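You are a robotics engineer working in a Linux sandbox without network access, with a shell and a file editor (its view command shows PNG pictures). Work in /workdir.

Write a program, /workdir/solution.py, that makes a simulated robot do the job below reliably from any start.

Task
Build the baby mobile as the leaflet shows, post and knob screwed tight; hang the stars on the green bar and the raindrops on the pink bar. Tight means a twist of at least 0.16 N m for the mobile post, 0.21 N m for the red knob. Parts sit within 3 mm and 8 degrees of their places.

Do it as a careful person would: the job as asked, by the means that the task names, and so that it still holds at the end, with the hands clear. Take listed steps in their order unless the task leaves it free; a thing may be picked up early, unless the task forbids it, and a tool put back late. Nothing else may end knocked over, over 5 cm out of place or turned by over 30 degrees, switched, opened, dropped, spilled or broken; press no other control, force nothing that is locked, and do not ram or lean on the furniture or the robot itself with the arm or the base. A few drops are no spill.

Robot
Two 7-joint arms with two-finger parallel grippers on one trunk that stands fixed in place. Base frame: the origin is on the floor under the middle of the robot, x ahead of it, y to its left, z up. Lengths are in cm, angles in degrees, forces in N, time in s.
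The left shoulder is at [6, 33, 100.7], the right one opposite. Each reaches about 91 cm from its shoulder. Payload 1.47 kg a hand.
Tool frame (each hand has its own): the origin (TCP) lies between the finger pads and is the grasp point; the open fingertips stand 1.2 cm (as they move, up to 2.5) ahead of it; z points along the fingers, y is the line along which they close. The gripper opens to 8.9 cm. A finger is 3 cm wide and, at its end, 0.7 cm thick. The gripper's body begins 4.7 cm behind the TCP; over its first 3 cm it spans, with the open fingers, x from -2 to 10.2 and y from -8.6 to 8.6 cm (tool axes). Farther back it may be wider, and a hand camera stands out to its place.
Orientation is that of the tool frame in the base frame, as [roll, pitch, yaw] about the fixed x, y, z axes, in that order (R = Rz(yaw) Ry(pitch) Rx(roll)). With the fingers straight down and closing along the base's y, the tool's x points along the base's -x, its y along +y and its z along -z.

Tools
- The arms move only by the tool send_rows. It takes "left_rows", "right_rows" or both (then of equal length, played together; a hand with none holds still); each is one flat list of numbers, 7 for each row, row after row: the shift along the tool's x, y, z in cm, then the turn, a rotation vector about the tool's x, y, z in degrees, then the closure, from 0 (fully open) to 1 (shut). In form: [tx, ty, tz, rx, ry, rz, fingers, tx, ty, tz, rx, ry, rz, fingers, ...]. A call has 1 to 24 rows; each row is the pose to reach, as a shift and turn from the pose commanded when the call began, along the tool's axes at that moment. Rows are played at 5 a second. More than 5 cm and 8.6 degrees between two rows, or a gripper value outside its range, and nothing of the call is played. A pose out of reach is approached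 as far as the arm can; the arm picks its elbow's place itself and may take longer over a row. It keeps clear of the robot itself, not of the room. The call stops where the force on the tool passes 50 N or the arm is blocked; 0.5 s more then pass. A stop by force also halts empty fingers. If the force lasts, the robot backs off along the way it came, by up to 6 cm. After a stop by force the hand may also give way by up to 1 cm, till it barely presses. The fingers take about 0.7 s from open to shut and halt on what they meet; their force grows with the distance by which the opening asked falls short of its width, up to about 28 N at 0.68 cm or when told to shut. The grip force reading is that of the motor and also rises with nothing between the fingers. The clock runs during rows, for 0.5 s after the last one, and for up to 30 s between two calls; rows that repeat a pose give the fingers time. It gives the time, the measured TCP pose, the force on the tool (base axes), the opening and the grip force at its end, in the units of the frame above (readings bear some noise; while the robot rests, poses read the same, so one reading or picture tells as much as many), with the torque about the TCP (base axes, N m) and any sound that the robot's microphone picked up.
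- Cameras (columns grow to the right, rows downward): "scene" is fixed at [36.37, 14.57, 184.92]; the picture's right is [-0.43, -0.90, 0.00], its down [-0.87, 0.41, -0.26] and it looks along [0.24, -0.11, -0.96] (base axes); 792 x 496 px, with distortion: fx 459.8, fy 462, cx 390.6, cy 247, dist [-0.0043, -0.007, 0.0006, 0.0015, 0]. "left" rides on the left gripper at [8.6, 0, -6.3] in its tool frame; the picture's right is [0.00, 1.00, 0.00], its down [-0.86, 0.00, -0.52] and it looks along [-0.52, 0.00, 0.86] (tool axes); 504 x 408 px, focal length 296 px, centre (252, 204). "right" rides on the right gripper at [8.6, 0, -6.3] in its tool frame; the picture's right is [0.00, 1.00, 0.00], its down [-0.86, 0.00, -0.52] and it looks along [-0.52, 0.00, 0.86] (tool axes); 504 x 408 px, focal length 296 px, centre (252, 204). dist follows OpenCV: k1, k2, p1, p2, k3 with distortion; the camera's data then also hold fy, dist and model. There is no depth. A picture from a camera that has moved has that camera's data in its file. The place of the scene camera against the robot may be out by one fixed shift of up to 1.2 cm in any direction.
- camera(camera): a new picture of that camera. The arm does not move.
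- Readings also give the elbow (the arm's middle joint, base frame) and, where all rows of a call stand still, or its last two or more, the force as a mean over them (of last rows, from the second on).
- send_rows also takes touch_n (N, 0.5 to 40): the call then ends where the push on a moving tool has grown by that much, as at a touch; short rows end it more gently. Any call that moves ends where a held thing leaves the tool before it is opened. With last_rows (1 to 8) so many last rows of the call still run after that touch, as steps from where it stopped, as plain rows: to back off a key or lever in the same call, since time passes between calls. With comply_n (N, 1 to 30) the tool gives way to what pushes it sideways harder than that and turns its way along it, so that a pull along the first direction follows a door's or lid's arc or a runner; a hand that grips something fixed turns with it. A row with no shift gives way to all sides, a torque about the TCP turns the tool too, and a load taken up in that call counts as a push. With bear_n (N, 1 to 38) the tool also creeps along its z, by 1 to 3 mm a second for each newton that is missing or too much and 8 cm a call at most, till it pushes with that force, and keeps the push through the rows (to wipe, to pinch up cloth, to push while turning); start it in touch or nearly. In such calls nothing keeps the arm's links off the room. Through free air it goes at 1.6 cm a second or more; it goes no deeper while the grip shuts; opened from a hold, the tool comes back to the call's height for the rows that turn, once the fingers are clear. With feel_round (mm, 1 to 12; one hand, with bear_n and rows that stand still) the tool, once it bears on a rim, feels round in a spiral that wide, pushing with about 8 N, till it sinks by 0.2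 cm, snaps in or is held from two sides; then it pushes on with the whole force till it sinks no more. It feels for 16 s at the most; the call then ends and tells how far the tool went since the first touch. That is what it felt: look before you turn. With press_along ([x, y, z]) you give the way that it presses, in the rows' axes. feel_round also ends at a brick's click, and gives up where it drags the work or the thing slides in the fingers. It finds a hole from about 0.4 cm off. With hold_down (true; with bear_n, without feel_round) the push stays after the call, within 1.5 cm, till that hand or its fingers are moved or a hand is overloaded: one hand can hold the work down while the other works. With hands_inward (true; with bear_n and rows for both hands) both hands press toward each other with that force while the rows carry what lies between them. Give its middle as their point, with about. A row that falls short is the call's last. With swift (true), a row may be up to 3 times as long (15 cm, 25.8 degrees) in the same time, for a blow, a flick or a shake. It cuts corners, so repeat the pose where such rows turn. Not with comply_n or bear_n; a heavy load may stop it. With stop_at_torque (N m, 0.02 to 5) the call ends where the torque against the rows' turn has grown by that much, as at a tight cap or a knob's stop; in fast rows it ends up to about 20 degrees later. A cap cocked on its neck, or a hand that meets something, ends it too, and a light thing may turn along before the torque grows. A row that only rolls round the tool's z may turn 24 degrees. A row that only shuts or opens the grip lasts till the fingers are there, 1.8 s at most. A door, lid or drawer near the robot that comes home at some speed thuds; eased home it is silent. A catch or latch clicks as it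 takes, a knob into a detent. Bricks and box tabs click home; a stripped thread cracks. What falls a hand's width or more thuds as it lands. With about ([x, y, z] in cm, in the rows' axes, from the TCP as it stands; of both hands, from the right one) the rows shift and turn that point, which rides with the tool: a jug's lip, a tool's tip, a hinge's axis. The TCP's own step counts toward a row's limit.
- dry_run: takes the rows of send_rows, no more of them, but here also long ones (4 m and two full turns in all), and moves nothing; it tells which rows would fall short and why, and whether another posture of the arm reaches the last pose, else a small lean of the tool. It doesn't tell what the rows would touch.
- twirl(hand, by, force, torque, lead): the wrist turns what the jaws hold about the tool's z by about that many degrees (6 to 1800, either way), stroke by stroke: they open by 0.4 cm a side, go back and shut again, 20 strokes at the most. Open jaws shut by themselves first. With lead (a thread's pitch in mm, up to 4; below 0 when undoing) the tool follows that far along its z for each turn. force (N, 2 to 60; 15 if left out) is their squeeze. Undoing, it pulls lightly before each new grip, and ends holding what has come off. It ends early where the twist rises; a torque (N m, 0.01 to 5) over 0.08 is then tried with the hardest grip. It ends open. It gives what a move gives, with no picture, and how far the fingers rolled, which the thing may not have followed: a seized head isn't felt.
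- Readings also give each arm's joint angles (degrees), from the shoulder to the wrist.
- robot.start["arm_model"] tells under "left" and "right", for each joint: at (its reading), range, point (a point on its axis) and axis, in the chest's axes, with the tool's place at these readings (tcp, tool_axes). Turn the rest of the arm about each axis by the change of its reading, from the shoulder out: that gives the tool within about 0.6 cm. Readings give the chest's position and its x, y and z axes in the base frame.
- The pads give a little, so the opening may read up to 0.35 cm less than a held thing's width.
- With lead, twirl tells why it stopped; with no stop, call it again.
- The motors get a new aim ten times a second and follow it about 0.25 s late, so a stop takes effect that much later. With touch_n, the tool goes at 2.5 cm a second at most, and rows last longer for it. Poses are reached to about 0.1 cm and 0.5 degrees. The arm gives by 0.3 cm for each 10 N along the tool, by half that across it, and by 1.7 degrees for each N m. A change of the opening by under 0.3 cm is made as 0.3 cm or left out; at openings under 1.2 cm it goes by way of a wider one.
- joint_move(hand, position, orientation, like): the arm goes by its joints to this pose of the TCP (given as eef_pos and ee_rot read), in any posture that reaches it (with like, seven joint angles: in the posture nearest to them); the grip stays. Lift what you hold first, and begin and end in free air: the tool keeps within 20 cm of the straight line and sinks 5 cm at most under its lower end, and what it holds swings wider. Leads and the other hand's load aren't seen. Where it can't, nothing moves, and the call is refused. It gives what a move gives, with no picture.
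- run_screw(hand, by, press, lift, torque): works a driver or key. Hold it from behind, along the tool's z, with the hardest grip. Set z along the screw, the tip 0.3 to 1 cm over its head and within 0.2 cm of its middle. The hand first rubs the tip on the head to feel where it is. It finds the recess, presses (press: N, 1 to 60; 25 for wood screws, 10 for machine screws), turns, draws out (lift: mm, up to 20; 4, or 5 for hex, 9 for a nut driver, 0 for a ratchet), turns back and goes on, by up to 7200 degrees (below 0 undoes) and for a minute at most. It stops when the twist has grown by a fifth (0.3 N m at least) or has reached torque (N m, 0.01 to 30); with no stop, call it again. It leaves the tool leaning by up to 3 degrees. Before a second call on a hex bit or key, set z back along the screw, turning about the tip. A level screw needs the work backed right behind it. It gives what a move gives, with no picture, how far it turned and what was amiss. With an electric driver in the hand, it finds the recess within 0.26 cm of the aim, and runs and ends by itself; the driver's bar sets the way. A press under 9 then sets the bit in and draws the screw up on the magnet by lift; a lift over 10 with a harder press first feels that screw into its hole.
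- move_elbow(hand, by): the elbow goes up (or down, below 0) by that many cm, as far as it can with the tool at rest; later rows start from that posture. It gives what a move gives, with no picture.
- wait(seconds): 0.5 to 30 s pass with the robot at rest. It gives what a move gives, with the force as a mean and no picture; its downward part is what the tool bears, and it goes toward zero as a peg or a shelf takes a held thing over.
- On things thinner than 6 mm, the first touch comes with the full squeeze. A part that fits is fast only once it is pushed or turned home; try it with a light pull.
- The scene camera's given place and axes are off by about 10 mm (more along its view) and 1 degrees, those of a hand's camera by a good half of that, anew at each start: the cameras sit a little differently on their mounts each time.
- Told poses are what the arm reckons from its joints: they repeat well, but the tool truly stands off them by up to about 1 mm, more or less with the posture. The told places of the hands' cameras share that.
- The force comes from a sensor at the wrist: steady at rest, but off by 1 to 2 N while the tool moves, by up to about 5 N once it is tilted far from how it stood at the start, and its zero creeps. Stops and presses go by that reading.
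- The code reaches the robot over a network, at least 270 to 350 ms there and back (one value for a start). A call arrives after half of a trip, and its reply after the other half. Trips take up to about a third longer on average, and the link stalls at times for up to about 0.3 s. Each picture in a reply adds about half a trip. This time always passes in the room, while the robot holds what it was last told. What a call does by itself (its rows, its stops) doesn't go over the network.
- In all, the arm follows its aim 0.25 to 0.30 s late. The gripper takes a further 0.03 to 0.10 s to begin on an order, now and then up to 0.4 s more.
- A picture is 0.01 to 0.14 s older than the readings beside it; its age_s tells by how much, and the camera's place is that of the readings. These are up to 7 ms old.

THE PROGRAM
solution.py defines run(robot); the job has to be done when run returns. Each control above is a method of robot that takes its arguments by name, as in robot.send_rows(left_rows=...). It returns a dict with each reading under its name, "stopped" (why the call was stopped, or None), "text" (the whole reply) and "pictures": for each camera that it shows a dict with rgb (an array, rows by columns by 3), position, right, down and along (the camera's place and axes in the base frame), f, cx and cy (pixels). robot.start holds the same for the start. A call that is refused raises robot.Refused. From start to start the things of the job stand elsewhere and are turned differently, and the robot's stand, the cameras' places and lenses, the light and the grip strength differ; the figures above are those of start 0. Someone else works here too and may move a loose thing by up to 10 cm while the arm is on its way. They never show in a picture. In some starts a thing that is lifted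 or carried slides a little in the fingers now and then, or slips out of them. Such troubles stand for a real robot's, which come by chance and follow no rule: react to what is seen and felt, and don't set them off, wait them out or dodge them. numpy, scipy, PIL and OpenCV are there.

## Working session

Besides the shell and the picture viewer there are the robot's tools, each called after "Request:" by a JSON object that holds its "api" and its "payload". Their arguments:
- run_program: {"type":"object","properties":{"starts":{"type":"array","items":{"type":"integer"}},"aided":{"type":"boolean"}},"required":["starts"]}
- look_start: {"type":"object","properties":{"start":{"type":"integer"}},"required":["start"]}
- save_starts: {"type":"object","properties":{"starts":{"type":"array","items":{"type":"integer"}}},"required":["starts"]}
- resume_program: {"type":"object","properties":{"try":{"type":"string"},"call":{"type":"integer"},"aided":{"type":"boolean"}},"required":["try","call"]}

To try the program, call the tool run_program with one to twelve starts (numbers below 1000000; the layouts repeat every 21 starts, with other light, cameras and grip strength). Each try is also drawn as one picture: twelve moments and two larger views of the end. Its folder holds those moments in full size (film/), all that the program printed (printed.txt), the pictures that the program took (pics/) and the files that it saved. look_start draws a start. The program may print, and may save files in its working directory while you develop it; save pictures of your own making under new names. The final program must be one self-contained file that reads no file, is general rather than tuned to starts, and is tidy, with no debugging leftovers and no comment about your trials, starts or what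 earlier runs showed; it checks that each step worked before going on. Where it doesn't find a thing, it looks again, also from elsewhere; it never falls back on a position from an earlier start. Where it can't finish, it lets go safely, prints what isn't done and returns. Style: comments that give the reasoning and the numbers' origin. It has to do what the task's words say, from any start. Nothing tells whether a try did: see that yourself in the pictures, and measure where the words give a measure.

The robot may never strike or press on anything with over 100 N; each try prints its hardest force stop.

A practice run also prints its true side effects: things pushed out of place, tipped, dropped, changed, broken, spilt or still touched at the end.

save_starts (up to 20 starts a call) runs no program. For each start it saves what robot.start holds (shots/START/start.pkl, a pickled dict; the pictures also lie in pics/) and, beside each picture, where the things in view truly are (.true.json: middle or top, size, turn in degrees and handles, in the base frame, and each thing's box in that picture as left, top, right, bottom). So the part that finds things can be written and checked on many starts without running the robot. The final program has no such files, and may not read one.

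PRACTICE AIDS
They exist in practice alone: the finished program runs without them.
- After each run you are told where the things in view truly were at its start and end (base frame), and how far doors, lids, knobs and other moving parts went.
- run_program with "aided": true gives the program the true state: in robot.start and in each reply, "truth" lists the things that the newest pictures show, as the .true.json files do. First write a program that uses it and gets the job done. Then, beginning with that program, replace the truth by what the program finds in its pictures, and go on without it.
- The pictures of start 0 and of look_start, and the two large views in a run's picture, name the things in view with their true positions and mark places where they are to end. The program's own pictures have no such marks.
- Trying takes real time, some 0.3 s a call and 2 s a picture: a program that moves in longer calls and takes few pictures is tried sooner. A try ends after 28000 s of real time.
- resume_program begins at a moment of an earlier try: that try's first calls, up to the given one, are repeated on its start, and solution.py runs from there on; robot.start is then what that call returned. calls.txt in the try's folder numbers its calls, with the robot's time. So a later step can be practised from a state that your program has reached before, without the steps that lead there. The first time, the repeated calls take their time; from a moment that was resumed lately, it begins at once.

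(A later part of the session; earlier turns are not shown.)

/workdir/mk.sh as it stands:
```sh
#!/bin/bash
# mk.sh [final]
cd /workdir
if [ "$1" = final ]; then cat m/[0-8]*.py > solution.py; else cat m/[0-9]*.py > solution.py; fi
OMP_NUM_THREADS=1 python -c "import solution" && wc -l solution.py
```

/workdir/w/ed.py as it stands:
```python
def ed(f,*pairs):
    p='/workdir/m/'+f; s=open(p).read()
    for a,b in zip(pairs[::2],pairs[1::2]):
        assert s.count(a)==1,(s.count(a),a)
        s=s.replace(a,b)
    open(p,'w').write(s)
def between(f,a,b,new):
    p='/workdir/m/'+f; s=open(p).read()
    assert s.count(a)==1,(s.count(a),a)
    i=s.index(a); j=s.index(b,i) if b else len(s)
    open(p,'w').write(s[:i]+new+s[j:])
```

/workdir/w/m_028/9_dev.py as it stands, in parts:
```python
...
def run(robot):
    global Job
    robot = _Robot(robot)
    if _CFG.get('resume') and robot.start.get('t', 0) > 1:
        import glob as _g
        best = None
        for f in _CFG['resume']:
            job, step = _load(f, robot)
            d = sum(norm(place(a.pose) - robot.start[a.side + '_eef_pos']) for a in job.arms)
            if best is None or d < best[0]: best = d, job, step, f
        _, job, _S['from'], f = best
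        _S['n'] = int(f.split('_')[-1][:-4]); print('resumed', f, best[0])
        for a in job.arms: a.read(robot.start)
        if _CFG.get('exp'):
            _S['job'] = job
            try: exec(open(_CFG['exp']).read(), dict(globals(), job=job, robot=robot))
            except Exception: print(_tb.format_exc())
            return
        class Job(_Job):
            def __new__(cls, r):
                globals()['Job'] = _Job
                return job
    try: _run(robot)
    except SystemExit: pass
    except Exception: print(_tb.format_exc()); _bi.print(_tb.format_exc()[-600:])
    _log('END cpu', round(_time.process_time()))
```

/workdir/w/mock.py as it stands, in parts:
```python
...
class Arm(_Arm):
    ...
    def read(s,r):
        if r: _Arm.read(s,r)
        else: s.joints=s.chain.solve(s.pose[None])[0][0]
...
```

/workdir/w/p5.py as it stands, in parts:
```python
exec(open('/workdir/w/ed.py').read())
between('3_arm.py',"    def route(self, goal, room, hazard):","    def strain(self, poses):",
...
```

```bash
cd /workdir; cat > /tmp/e.py <<'E'
exec(open('/workdir/w/ed.py').read())
ed('9_dev.py',"        for a in job.arms: a.read(robot.start)\n","        for a, b in zip(job.arms, job.arms[::-1]): a.read(robot.start); a.chain.neighbour = b.chain.shoulder\n")
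E
python /tmp/e.py; ./mk.sh; echo '{"views":1,"until":8,"resume":["/workdir/runs/028_start101/state_417.pkl"]}' > w/cfg.json; w/C 028_start99 | sed -n 9,14p;  w/C 028_start93 | sed -n 9,24p; (OMP_NUM_THREADS=1 nohup python w/mock.py $(seq 0 20) > w/mock_all.txt 2>&1 &)
```

```text
2356 solution.py
372 7 stack pink bar t 691 [('371', '691.2', 'wait'), ('372', '691.6', 'camera')]
404 8 screw knob 0.21 t 744 [('403', '744.3', 'wait'), ('404', '744.7', 'camera')]
580 9 hang t 1020 [('579', '1019.6', 'wait'), ('580', '1020.0', 'camera')]
601 9 hang t 1074 [('601', '1074.2', 'send_rows')]
605 9 hang t 1079 [('605', '1078.6', 'send_rows')]
632 9 hang t 1148 [('632', '1148.5', 'send_rows')]
367 8 screw knob 0.21 t 691 [('366', '691.4', 'wait'), ('367', '691.8', 'camera')]
572 9 hang t 1014 [('571', '1014.0', 'wait'), ('572', '1014.4', 'camera')]
593 9 hang t 1062 [('593', '1061.7', 'send_rows')]
596 9 hang t 1069 [('596', '1068.9', 'send_rows')]
636 10 hang t 1160 [('635', '1159.6', 'wait'), ('636', '1159.9', 'camera')]
693 10 hang t 1275 [('693', '1275.3', 'send_rows')]
696 10 hang t 1283 [('696', '1283.0', 'send_rows')]
736 11 hang t 1375 [('735', '1375.4', 'wait'), ('736', '1375.7', 'camera')]
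822 12 hang t 1552 [('821', '1551.9', 'wait'), ('822', '1552.3', 'camera')]
905 12 hang t 1748 [('905', '1747.5', 'send_rows')]
956 12 hang t 1847 [('956', '1847.4', 'send_rows')]
975 12 hang t 1899 [('975', '1899.4', 'send_rows')]
979 12 hang t 1906 [('979', '1905.9', 'send_rows')]
983 12 hang t 1913 [('983', '1912.8', 'send_rows')]
1030 13 review t 2013 [('1029', '2012.8', 'wait'), ('1030', '2013.2', 'camera')]
```

Request:
{"api": "resume_program", "payload": {"try": "028_start101", "call": 417, "aided": true}}

```text
start 101: the program ran to its end; ended at 1537 s after 413 calls; force stops 0; side effects: none; picture: runs/029_start101/film.png
truly, at the start (base frame, cm): mobile foot middle [61.4, 5.4, 75.9], turned 139.0 degrees; mobile drum middle [67.3, 29.1, 75.5], turned 143.0 degrees; green cross bar middle [53.0, 33.4, 74.8], turned -87.0 degrees; pink cross bar middle [58.7, 34.2, 74.8], turned -95.0 degrees; wooden star middle [59.3, -11.0, 74.8], turned -80.0 degrees; wooden star middle [77.2, -26.5, 74.8], turned -109.0 degrees; wooden raindrop middle [63.0, -26.8, 74.8], turned -130.0 degrees; wooden raindrop middle [70.7, -13.8, 74.8], turned -87.0 degrees; mobile post middle [79.8, -7.7, 75.6], turned -106.0 degrees; red knob middle [81.4, 32.0, 75.4], turned 67.0 degrees
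truly, at the end (base frame, cm): mobile foot middle [61.9, 5.6, 75.9], turned 125.0 degrees; mobile drum middle [62.0, 5.5, 94.9], turned 98.0 degrees; green cross bar middle [61.9, 5.5, 97.2], turned -45.0 degrees; pink cross bar middle [61.9, 5.5, 97.2], turned -135.0 degrees; wooden star middle [59.3, -11.0, 74.8], turned -80.0 degrees; wooden star middle [77.2, -26.5, 74.8], turned -109.0 degrees; wooden raindrop middle [63.0, -26.8, 74.8], turned -130.0 degrees; mobile post middle [61.9, 5.6, 87.8], turned 168.0 degrees; red knob middle [61.9, 5.6, 99.4], turned 0.0 degrees
```

```bash
cd /workdir; W=200 w/L 029_start101 | grep -v "send {bear" | head -120; cat w/mock_all.txt | cut -c1-400
```

```text
resumed /workdir/runs/028_start101/state_417.pkl 0.05472135954999444
[417] === STEP 8 screw knob 0.21
[417] find knob
[428] knob 0.93 n 98 [64.81 14.15 75.44] [-179.9 -0. -179.5] err [-0.09 -0.05 0.05] ty -32.0 tt 180
[428] start_thread knob
[428] move_aside knob 
[428] take left knob 
[433] knob 0.93 n 69 [64.85 14.22 75.42] [-179.9 -0. -179.7] err [-0.05 0.02 0.02] ty -32.0 tt 180
[436] knob 0.96 n 152 [64.87 14.27 75.45] [-179.8 -0.1 -177.9] err [-0.03 0.07 0.05] ty -32.0 tt 180
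[442] grip left True 3.13/3.2 27.1 [65.2 15.77 77.23] [179.3 -60.2 -102.4] F [-0.7 -0.3 0.1]
[445] set_down left 
[448] knob 0.86 n 64 [-0.95 -0.01 2.41] [-55.7 -12.4 81.5] held err [0. 0.07 -0.24] ty -34.0 tt 179
[448] in hand [-0.78 0. 2.22] [-59.1 -12.9 82.4] first [-0.79 -0.01 2.3] [-55.1 -12.3 81.4] err [0.02 0.16 -0.] ty -34.0 tt 179
[450] send {touch_n: 3.0} stopped in row 11 (left hand): the force on the to [62.9 34. 77.25] [179.8 -59.8 -105.1] F [-0.9 -0.5 0.5] T [0.01 -0.11 0.1] h=-23.94
[454] knob 0.94 n 80 [62.49 32.51 75.38] [-179.8 -0. 177.3] err [-0.01 0.11 -0.02] ty -34.0 tt 180
[454] move_aside knob 
[454] take left knob 
[457] knob 0.89 n 68 [62.39 32.47 75.39] [-180. -0.1 -176.9] err [-0.11 0.07 -0.] ty -34.0 tt 180
[460] knob 0.93 n 146 [62.37 32.45 75.4] [-179.9 -0.2 178.4] err [-0.13 0.05 0.01] ty -34.0 tt 180
[466] grip left True 3.16/3.2 27.8 [62.35 32.43 77.3] [179.8 0. -1.8] F [0. 0.6 -0.1]
[469] set_down left 
[472] knob 0.85 n 71 [-0.11 -0.01 1.9] [-0.3 7.7 -179.9] held err [-0.31 0.07 -0.04] ty -32.0 tt 175
[472] in hand [0.07 -0.01 1.8] [-0.2 5.6 -180.] first [0.07 -0.01 1.8] [-0.2 5.6 -180.] err [-0.15 0.07 0.08] ty -32.0 tt 175
[474] send {touch_n: 3.0} stopped in row 9 (left hand): the force on the too [62.35 32.5 77.33] [179.7 -5.9 0.2] F [-0.2 0.4 0.] T [-0.07 -0.01 -0.03] h=-23.85
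[478] knob 0.94 n 83 [62.79 32.47 75.38] [180. -0.2 -177.1] err [-0.11 -0.03 -0.01] ty -32.0 tt 180
[478] move_aside knob 
[478] take left knob 
[481] knob 0.93 n 70 [62.81 32.47 75.39] [-180. -0.1 177.2] err [-0.09 -0.03 -0.] ty -32.0 tt 180
[484] knob 0.96 n 154 [62.79 32.48 75.4] [-179.9 -0.3 176.7] err [-0.11 -0.02 0.01] ty -32.0 tt 180
[488] grip left True 3.20/3.2 27.7 [62.82 32.47 77.3] [179.5 0.5 -3.3] F [0.2 0.6 0.]
[491] set_down left 
[494] knob 0.77 n 66 [-0.26 -0.02 1.93] [0.2 7.1 179.9] held err [-0.29 0.06 -0.08] ty -29.0 tt 174
[494] in hand [-0.07 -0.02 1.81] [0.3 5.5 -180.] first [-0.07 -0.02 1.81] [0.3 5.5 -180.] err [-0.11 0.06 0.06] ty -29.0 tt 174
[496] send {touch_n: 3.0} stopped in row 9 (left hand): the force on the too [62.34 32.42 77.37] [-179.9 -5.9 0.2] F [0.4 0.4 0.1] T [-0.07 0.04 -0.03] h=-23.84
[500] knob 0.92 n 77 [62.64 32.42 75.39] [-180. -0.1 177.4] err [-0.16 0.02 -0.01] ty -29.0 tt 180
[500] move_aside knob 
[500] take left knob 
[503] knob 0.93 n 71 [62.71 32.41 75.39] [-179.9 -0.1 -178.4] err [-0.09 0.01 -0.] ty -29.0 tt 180
[506] knob 0.96 n 148 [62.68 32.43 75.41] [-179.9 -0.2 -179.5] err [-0.12 0.03 0.01] ty -29.0 tt 180
[512] grip left True 3.20/3.2 27.7 [62.69 32.45 77.33] [179.8 0.2 0.9] F [0.2 0.4 -0.1]
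[515] set_down left 
[518] knob 0.72 n 68 [-0.25 -0.01 1.95] [-0.6 7.5 -180.] held err [-0.3 0.01 -0.07] ty -30.0 tt 174
[518] in hand [-0.05 -0.01 1.82] [-0.4 5.4 -180.] first [-0.05 -0.01 1.82] [-0.4 5.4 -180.] err [-0.11 0.01 0.08] ty -30.0 tt 174
[520] send {touch_n: 3.0} stopped in row 10 (left hand): the force on the to [62.44 32.49 77.37] [179.7 -5.4 0.] F [0.1 0.4 0.2] T [-0.07 0.01 -0.03] h=-23.85
[524] knob 0.94 n 77 [62.72 32.51 75.38] [-180. -0.1 177.3] err [-0.08 0.01 -0.01] ty -30.0 tt 180
[524] move_aside knob 
[524] take left knob 
[527] knob 0.94 n 72 [62.77 32.49 75.39] [-179.9 -0.1 -177.9] err [-0.03 -0.01 -0.] ty -30.0 tt 180
[530] knob 0.97 n 153 [62.75 32.49 75.39] [-179.9 -0.3 -174.8] err [-0.05 -0.01 -0.] ty -30.0 tt 180
[536] grip left True 3.16/3.2 27.9 [62.73 32.37 77.22] [-179.9 -0.1 5.2] F [0. 0.5 -0.4]
[539] set_down left 
[542] knob 0.85 n 67 [-0.22 -0.01 1.83] [-0.2 8. -180.] held err [-0.29 0.02 -0.04] ty -35.0 tt 174
[542] in hand [-0.01 -0. 1.7] [-0.2 5.5 180.] first [-0.01 -0. 1.7] [-0.2 5.5 180.] err [-0.1 0.01 0.11] ty -35.0 tt 174
[544] send {touch_n: 3.0} stopped in row 9 (left hand): the force on the too [62.41 32.54 77.28] [179.8 -5.4 0.] F [-0.1 0.4 0.2] T [-0.09 -0.01 -0.03] h=-23.81
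[548] knob 0.93 n 81 [62.7 32.53 75.38] [-180. -0.2 176.3] err [-0.1 0.03 -0.02] ty -35.0 tt 180
[548] move_aside knob 
[548] take left knob 
[551] knob 0.93 n 67 [62.75 32.53 75.39] [-179.9 -0.1 -178.] err [-0.05 0.03 -0.] ty -35.0 tt 180
[554] knob 0.96 n 150 [62.73 32.53 75.4] [-179.9 -0.2 -177.2] err [-0.07 0.03 0.01] ty -35.0 tt 180
[560] grip left True 3.16/3.2 27.7 [62.72 32.61 77.24] [180. 0. 3.2] F [0. 0.5 -0.2]
[563] set_down left 
[566] knob 0.77 n 66 [-0.21 -0. 1.83] [-0.3 7.4 179.9] held err [-0.29 -0. -0.05] ty -39.0 tt 175
[566] in hand [-0.02 -0. 1.71] [0. 5.8 180.] first [-0.02 -0. 1.71] [0. 5.8 180.] err [-0.11 -0. 0.08] ty -39.0 tt 175
[568] send {touch_n: 3.0} stopped in row 10 (left hand): the force on the to [62.38 32.46 77.27] [-179.9 -5.8 0.] F [-0.2 0.6 0.1] T [-0.1 -0.01 -0.03] h=-23.83
[572] knob 0.94 n 79 [62.73 32.49 75.39] [-180. -0.2 178.] err [-0.07 0.09 -0.01] ty -39.0 tt 180
[572] move_aside knob 
[572] take left knob 
[575] knob 0.91 n 67 [62.75 32.47 75.39] [-180. -0.1 -177.] err [-0.05 0.07 -0.01] ty -39.0 tt 180
[578] knob 0.96 n 152 [62.71 32.46 75.4] [-179.9 -0.2 179.7] err [-0.09 0.06 0.] ty -39.0 tt 180
[584] grip left True 3.16/3.2 28.0 [62.73 32.44 77.31] [180. 0.1 -0.3] F [-0.4 0.7 -0.2]
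[587] set_down left 
[588] TROUBLE the knob slipped out of the fingers < send < play < travel < go < set_down < move_aside < fetch < start_thread < screw
[590] === STEP 8 screw knob 0.21
[590] find knob
[601] knob 0.92 n 98 [65.06 34.2 75.61] [-176.3 90. 128.] err [0.15 0.11 0.01] ty -50.0 tt 90
[601] start_thread knob
[601] move_aside knob 
[601] take left knob 
[605] knob 0.92 n 57 [64.92 34.18 75.59] [-173.7 90. 43.1] err [0.02 0.09 -0.01] ty -50.0 tt 90
[609] knob 0.96 n 114 [64.9 34.2 75.6] [-174.5 89.9 43.3] err [0. 0.11 -0.] ty -50.0 tt 90
[615] grip left True 2.86/2.8 27.7 [64.83 34.23 77.18] [179.6 -0.5 -52.2] F [0. 0.5 -0.4]
[618] set_down left 
[622] knob 0.85 n 32 [-0.31 -0.05 1.95] [-108.6 -89.6 18.7] held err [0.34 -0.23 -0.25] ty 149.0 tt 90
[622] in hand [-0.28 -0.01 1.93] [-92.9 -87.6 2.8] first [0.02 -0.04 1.6] [90.6 -87.5 179.6] err [0.34 -0.18 -0.23] ty 149.0 tt 90
[624] send {touch_n: 3.0} stopped in row 13 (left hand): the force on the to [64.8 35.25 77.3] [-179.8 2.4 150.] F [0. 0.9 -0.1] T [-0.14 -0.01 -0.03] h=-24.01
[628] knob 0.92 n 61 [64.28 35.49 75.62] [159.2 90. -142.7] err [-0.02 -0.02 0.02] ty 150.0 tt 90
[628] move_aside knob 
[628] take left knob 
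[632] knob 0.81 n 51 [64.02 35.2 75.56] [-20.9 90. 38.5] err [-0.29 -0.3 -0.04] ty 150.0 tt 90
[638] grip left True 3.20/3.2 27.8 [65.06 36.92 77.24] [-179.7 30. 59.6] F [-0.7 0.8 -0.7]
[641] set_down left 
[645] knob 0.87 n 47 [-0.96 -0.01 2.45] [-179.6 -56.2 0.2] held err [-0.03 0.08 -0.47] ty -30.0 tt 0
[645] in hand [-0.86 0. 2.48] [-179.8 -54.1 -0.] first [-0.99 -0.02 2.42] [-179.9 -62.1 0.2] err [-0.05 -0. -0.41] ty -30.0 tt 0
[647] send {touch_n: 3.0} stopped in row 14 (left hand): the force on the to [65.1 36.5 77.26] [-180. -54.2 -90.] F [-1.1 -0.5 0.5] T [0.02 -0.1 0.1] h=-24.29
[651] knob 0.92 n 56 [65.1 35.3 75.37] [-0. 0. -0.4] err [0. 0.1 -0.04] ty -30.0 tt 0
[651] take left knob 
[654] knob 0.88 n 50 [65.09 35.2 75.39] [-0. 0. -2.2] err [-0.01 0. -0.01] ty -30.0 tt 0
[657] knob 0.93 n 109 [65.07 35.18 75.35] [-0. 0. 3.4] err [-0.03 -0.02 -0.06] ty -30.0 tt 0
[663] grip left True 3.13/3.2 27.5 [64.94 35.2 77.35] [-179.9 0.3 18.3] F [-0.2 1.1 -0.3]
[668] knob 0.91 n 49 [-0.16 -0.02 2.21] [179.7 -1.1 15.] held err [-0.32 -0.09 -0.3] ty -29.0 tt 0
[668] in hand [0.13 -0. 2.] [-179.9 0.3 15.] first [0.02 -0.02 2.08] [179.8 -0.7 15.] err [-0.04 -0.02 -0.09] ty -29.0 tt 0
[668] fetched left goal tool [61.6 5.71 101.4] [180. 0.3 -13.5] in hand [0.13 -0. 2.] [-179.9 0.3 15.]
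[668] bring left 
[674] knob 0.91 n 48 [-0.09 -0.01 2.13] [180. 0.1 15.] held err [-0.04 -0.19 -0.19] ty 27.0 tt 1
[674] in hand [0.13 -0. 2.] [-179.9 0.3 15.] first [0.02 -0.02 2.08] [179.8 -0.7 15.] err [0.04 0.02 -0.07] ty 27.0 tt 1
[674] mobile [61.71 5.66 74.06] [0. 0. 151.4] err [0.01 -0.04 0.01] ty 132.0 tt 0
[674] lower left knob 0.80
[679] send {touch_n: 2.5} stopped in row 3 (left hand): the force on the too [61.67 5.64 102.07] [180. 0.3 73.8] F [0.5 0.8 -0.2] T [-0.14 0.04 -0.03] h=0.67
[682] tighten knob 0.21
[691] knob 0.89 n 115 [61.92 5.81 100.] [0.1 0.3 -101.] err [0.02 0.01 -0.11] ty -133.0 tt 0
[696] grip left True 3.16/3.2 27.9 [61.91 5.8 101.93] [179.8 0.1 114.2] F [1. 0.2 -0.3]
[711] grip left True 3.20/3.2 28.1 [61.94 5.73 101.82] [179.8 0. 114.2] F [0. 0.8 -0.1]
[726] grip left True 3.16/3.2 27.6 [61.92 5.88 101.65] [179.7 0.1 114.] F [2. 1.6 -0.2]
[741] grip left True 3.20/3.2 28.7 [62.04 5.81 101.6] [-179.8 0.1 113.6] F [2.1 1.5 -0.3]
[756] grip left True 3.13/3.2 27.9 [61.93 5.81 101.42] [180. 0.2 114.1] F [1.4 1.7 -0.3]
[771] grip left True 3.20/3.2 28.2 [61.99 5.84 101.44] [-179.8 0.2 114.4] F [1.9 1.2 -0.1]
[786] grip left True 3.09/3.2 27.5 [61.97 5.79 101.33] [-179.6 -0.1 114.1] F [1.6 1.6 -0.4]
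[801] grip left True 3.20/3.2 28.4 [61.9 5.84 101.32] [-179.8 0.4 114.] F [2.3 0.4 -0.1]
[830] foot 0.91 n 939 [61.95 5.63 74.1] [-0.2 -0.1 135.3] err [0.04 0.03 0.05] ty 125.0 tt 0
[830] misfit knob [0. -0.02 -0.21] [-0.6 -1. 0.1] err [0.05 0.03 -0.] ty 0.0 tt 0
#0 cpu 73 rows 1827: aside knob l [62 48] 0; aside post l [60 55] 0; turn 60; turn 30; turn 120; turn 120; turn 60; turn 30; turn 120; turn 60; turn 120; turn 120; turn 90; turn 30; turn 30
#1 cpu 98 rows 1961: aside post l [62 55] 0; aside knob l [65 30] 0; turn 90; turn 30; turn 30; turn 120; turn 120; turn 60; turn 30; turn 30; turn 90; turn 60; turn 120; turn 120; turn 90; turn 30; turn 30
#2 cpu 97 rows 2207: aside green bar l [65 45] 0; aside pink bar l [65 52] 0; aside post l [68 38] 0; foot [65 18]; aside knob l [75 42] 0; aside drum l [68 -8] 0; turn 90; turn 30; turn 30; turn 120; turn 120; turn 60; turn 30; turn 30; turn 90; turn 60; turn 30; turn 120; turn 120; turn 60; turn 30; turn 30
#3 cpu 131 rows 1879: foot [55 -3]; aside post r [62 22] 1; aside post l [65 30] 0; turn 90; turn 30; turn 120; turn 120; turn 90; turn 30; turn 120; turn 60;   slow hang 33; turn 120; turn 120; turn 90; turn 30; turn 30
#4 cpu 120 rows 2088: aside green bar l [65 40] 0; aside pink bar l [65 32] 0; aside post l [65 48] 0; foot [62  9]; aside knob l [65 25] 0; aside knob l [65 35] 0; turn 30; turn 120; turn 120; turn 60; turn 30; turn 30; turn 90; turn 60; turn 30;   slow hang 29; turn 120; turn 120; turn 60; turn 30; turn 30
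#5 cpu 182 rows 2050: aside raindrop r [ 65 -35] 0; aside post l [60 58] 1; aside post l [60 55] 0; turn 90; turn 30; turn 30; turn 120; turn 120; turn 60; turn 30; turn 30;   slow hang 31; turn 90; turn 60; turn 30;   slow hang 43; turn 120; turn 120; turn 60; turn 30; turn 30;   slow hang 41
#6 cpu 122 rows 2227: foot [62  9]; push pink bar [88 13]; aside pink bar l [58 52] 0; aside post l [65 35] 0; aside knob l [58 35] 0; turn 90; turn 30; turn 30; turn 120; turn 120; turn 60; turn 30; turn 30; turn 90; turn 60; turn 30;   slow hang 31; turn 120; turn 120; turn 60; turn 30; turn 30
#7 cpu 113 rows 1768: aside post l [65 42] 0; foot [57 -0]; turn 120; turn 120; turn 90; turn 30; turn 30; turn 90; turn 60;   slow hang 30; turn 120; turn 120; turn 90; turn 30; turn 30;   slow hang 28
#8 cpu 80 rows 2102: aside green bar l [60 28] 0; aside drum l [62 38] 0; foot [57  0]; push pink bar [80 10]; aside post r [62 20] 0; aside knob l [62 28] 0; turn 90; turn 30; turn 120; turn 120; turn 90; turn 30; turn 120; turn 60; turn 120; turn 120; turn 90; turn 30; turn 30
#9 cpu 69 rows 2023: foot [60  5]; aside knob l [62 50] 0; aside post l [58 58] 0; turn 90; turn 120; turn 120; turn 60; turn 30; turn 60; turn 90; turn 30; turn 30; turn 120; turn 120; turn 120; turn 120; turn 60; turn 30
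#10 cpu 80 rows 1459: aside star l [50 70] 0; aside raindrop l [40 70] 0; aside post l [55 60] 0; turn 90; turn 60; turn 30; turn 90; turn 120; turn 120; turn 90
#11 cpu 95 rows 1963: aside green bar l [60 45] 0; foot [56 -1]; aside post l [60 52] 1; aside post l [60 52] 0; aside knob l [62 25] 0; turn 60; turn 120; turn 120; turn 90; turn 30; turn 120; turn 60; turn 120; turn 120; turn 90; turn 30; turn 30
#12 cpu 99 rows 1998: aside green bar l [62 45] 0; aside pink bar l [62 52] 0; foot [64 15]; aside post l [62 35] 0; turn 30; turn 120; turn 120; turn 60; turn 30; turn 30; turn 90; turn 60; turn 30;   slow hang 28; turn 120; turn 120; turn 60; turn 30; turn 30
#13 cpu 109 rows 1965: aside green bar l [62 32] 0; aside pink bar l [62 40] 0; foot [59  3]; aside knob r [62 25] 0; aside post r [62 18] 0; turn 30; turn 120; turn 120; turn 60; turn 30; turn 30; turn 90; turn 60; turn 120; turn 120; turn 90; turn 30; turn 30
#14 cpu 108 rows 2099: aside green bar l [62 28] 0; aside post l [62 35] 0; foot [58  2]; aside pink bar l [65 42] 0; aside drum r [62 20] 0; turn 90; turn 30; turn 120; turn 120; turn 90; turn 30; turn 30; turn 90; turn 60;   slow hang 31; turn 120; turn 120; turn 90; turn 30; turn 30
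#15 cpu 138 rows 2057: foot [61  7]; aside pink bar l [65 38] 0; aside drum l [72 35] 0; aside post l [72 45] 0; turn 60; turn 30; turn 120; turn 120; turn 60; turn 30; turn 30; turn 90; turn 60; turn 30;   slow hang 38; turn 120; turn 120; turn 60; turn 30; turn 30
```

```bash
cd /workdir; wc -l m/*; cat w/cfg.json; tail -30 w/mock_all.txt; ps aux | grep mock | head
```

```text
   121 m/0_head.py
   276 m/1_parts.py
   419 m/2_vision.py
   354 m/3_arm.py
   231 m/4_bench.py
   342 m/5_handle.py
   484 m/6_job.py
   129 m/9_dev.py
  2356 total
{"views":1,"until":8,"resume":["/workdir/runs/028_start101/state_417.pkl"]}
#0 cpu 73 rows 1827: aside knob l [62 48] 0; aside post l [60 55] 0; turn 60; turn 30; turn 120; turn 120; turn 60; turn 30; turn 120; turn 60; turn 120; turn 120; turn 90; turn 30; turn 30
#1 cpu 98 rows 1961: aside post l [62 55] 0; aside knob l [65 30] 0; turn 90; turn 30; turn 30; turn 120; turn 120; turn 60; turn 30; turn 30; turn 90; turn 60; turn 120; turn 120; turn 90; turn 30; turn 30
#2 cpu 97 rows 2207: aside green bar l [65 45] 0; aside pink bar l [65 52] 0; aside post l [68 38] 0; foot [65 18]; aside knob l [75 42] 0; aside drum l [68 -8] 0; turn 90; turn 30; turn 30; turn 120; turn 120; turn 60; turn 30; turn 30; turn 90; turn 60; turn 30; turn 120; turn 120; turn 60; turn 30; turn 30
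#3 cpu 131 rows 1879: foot [55 -3]; aside post r [62 22] 1; aside post l [65 30] 0; turn 90; turn 30; turn 120; turn 120; turn 90; turn 30; turn 120; turn 60;   slow hang 33; turn 120; turn 120; turn 90; turn 30; turn 30
#4 cpu 120 rows 2088: aside green bar l [65 40] 0; aside pink bar l [65 32] 0; aside post l [65 48] 0; foot [62  9]; aside knob l [65 25] 0; aside knob l [65 35] 0; turn 30; turn 120; turn 120; turn 60; turn 30; turn 30; turn 90; turn 60; turn 30;   slow hang 29; turn 120; turn 120; turn 60; turn 30; turn 30
#5 cpu 182 rows 2050: aside raindrop r [ 65 -35] 0; aside post l [60 58] 1; aside post l [60 55] 0; turn 90; turn 30; turn 30; turn 120; turn 120; turn 60; turn 30; turn 30;   slow hang 31; turn 90; turn 60; turn 30;   slow hang 43; turn 120; turn 120; turn 60; turn 30; turn 30;   slow hang 41
#6 cpu 122 rows 2227: foot [62  9]; push pink bar [88 13]; aside pink bar l [58 52] 0; aside post l [65 35] 0; aside knob l [58 35] 0; turn 90; turn 30; turn 30; turn 120; turn 120; turn 60; turn 30; turn 30; turn 90; turn 60; turn 30;   slow hang 31; turn 120; turn 120; turn 60; turn 30; turn 30
#7 cpu 113 rows 1768: aside post l [65 42] 0; foot [57 -0]; turn 120; turn 120; turn 90; turn 30; turn 30; turn 90; turn 60;   slow hang 30; turn 120; turn 120; turn 90; turn 30; turn 30;   slow hang 28
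#8 cpu 80 rows 2102: aside green bar l [60 28] 0; aside drum l [62 38] 0; foot [57  0]; push pink bar [80 10]; aside post r [62 20] 0; aside knob l [62 28] 0; turn 90; turn 30; turn 120; turn 120; turn 90; turn 30; turn 120; turn 60; turn 120; turn 120; turn 90; turn 30; turn 30
#9 cpu 69 rows 2023: foot [60  5]; aside knob l [62 50] 0; aside post l [58 58] 0; turn 90; turn 120; turn 120; turn 60; turn 30; turn 60; turn 90; turn 30; turn 30; turn 120; turn 120; turn 120; turn 120; turn 60; turn 30
#10 cpu 80 rows 1459: aside star l [50 70] 0; aside raindrop l [40 70] 0; aside post l [55 60] 0; turn 90; turn 60; turn 30; turn 90; turn 120; turn 120; turn 90
#11 cpu 95 rows 1963: aside green bar l [60 45] 0; foot [56 -1]; aside post l [60 52] 1; aside post l [60 52] 0; aside knob l [62 25] 0; turn 60; turn 120; turn 120; turn 90; turn 30; turn 120; turn 60; turn 120; turn 120; turn 90; turn 30; turn 30
#12 cpu 99 rows 1998: aside green bar l [62 45] 0; aside pink bar l [62 52] 0; foot [64 15]; aside post l [62 35] 0; turn 30; turn 120; turn 120; turn 60; turn 30; turn 30; turn 90; turn 60; turn 30;   slow hang 28; turn 120; turn 120; turn 60; turn 30; turn 30
#13 cpu 109 rows 1965: aside green bar l [62 32] 0; aside pink bar l [62 40] 0; foot [59  3]; aside knob r [62 25] 0; aside post r [62 18] 0; turn 30; turn 120; turn 120; turn 60; turn 30; turn 30; turn 90; turn 60; turn 120; turn 120; turn 90; turn 30; turn 30
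#14 cpu 108 rows 2099: aside green bar l [62 28] 0; aside post l [62 35] 0; foot [58  2]; aside pink bar l [65 42] 0; aside drum r [62 20] 0; turn 90; turn 30; turn 120; turn 120; turn 90; turn 30; turn 30; turn 90; turn 60;   slow hang 31; turn 120; turn 120; turn 90; turn 30; turn 30
#15 cpu 138 rows 2057: foot [61  7]; aside pink bar l [65 38] 0; aside drum l [72 35] 0; aside post l [72 45] 0; turn 60; turn 30; turn 120; turn 120; turn 60; turn 30; turn 30; turn 90; turn 60; turn 30;   slow hang 38; turn 120; turn 120; turn 60; turn 30; turn 30
agent     9195  0.0  0.0   4320  2644 ?        S    12:55   0:00 grep mock
```

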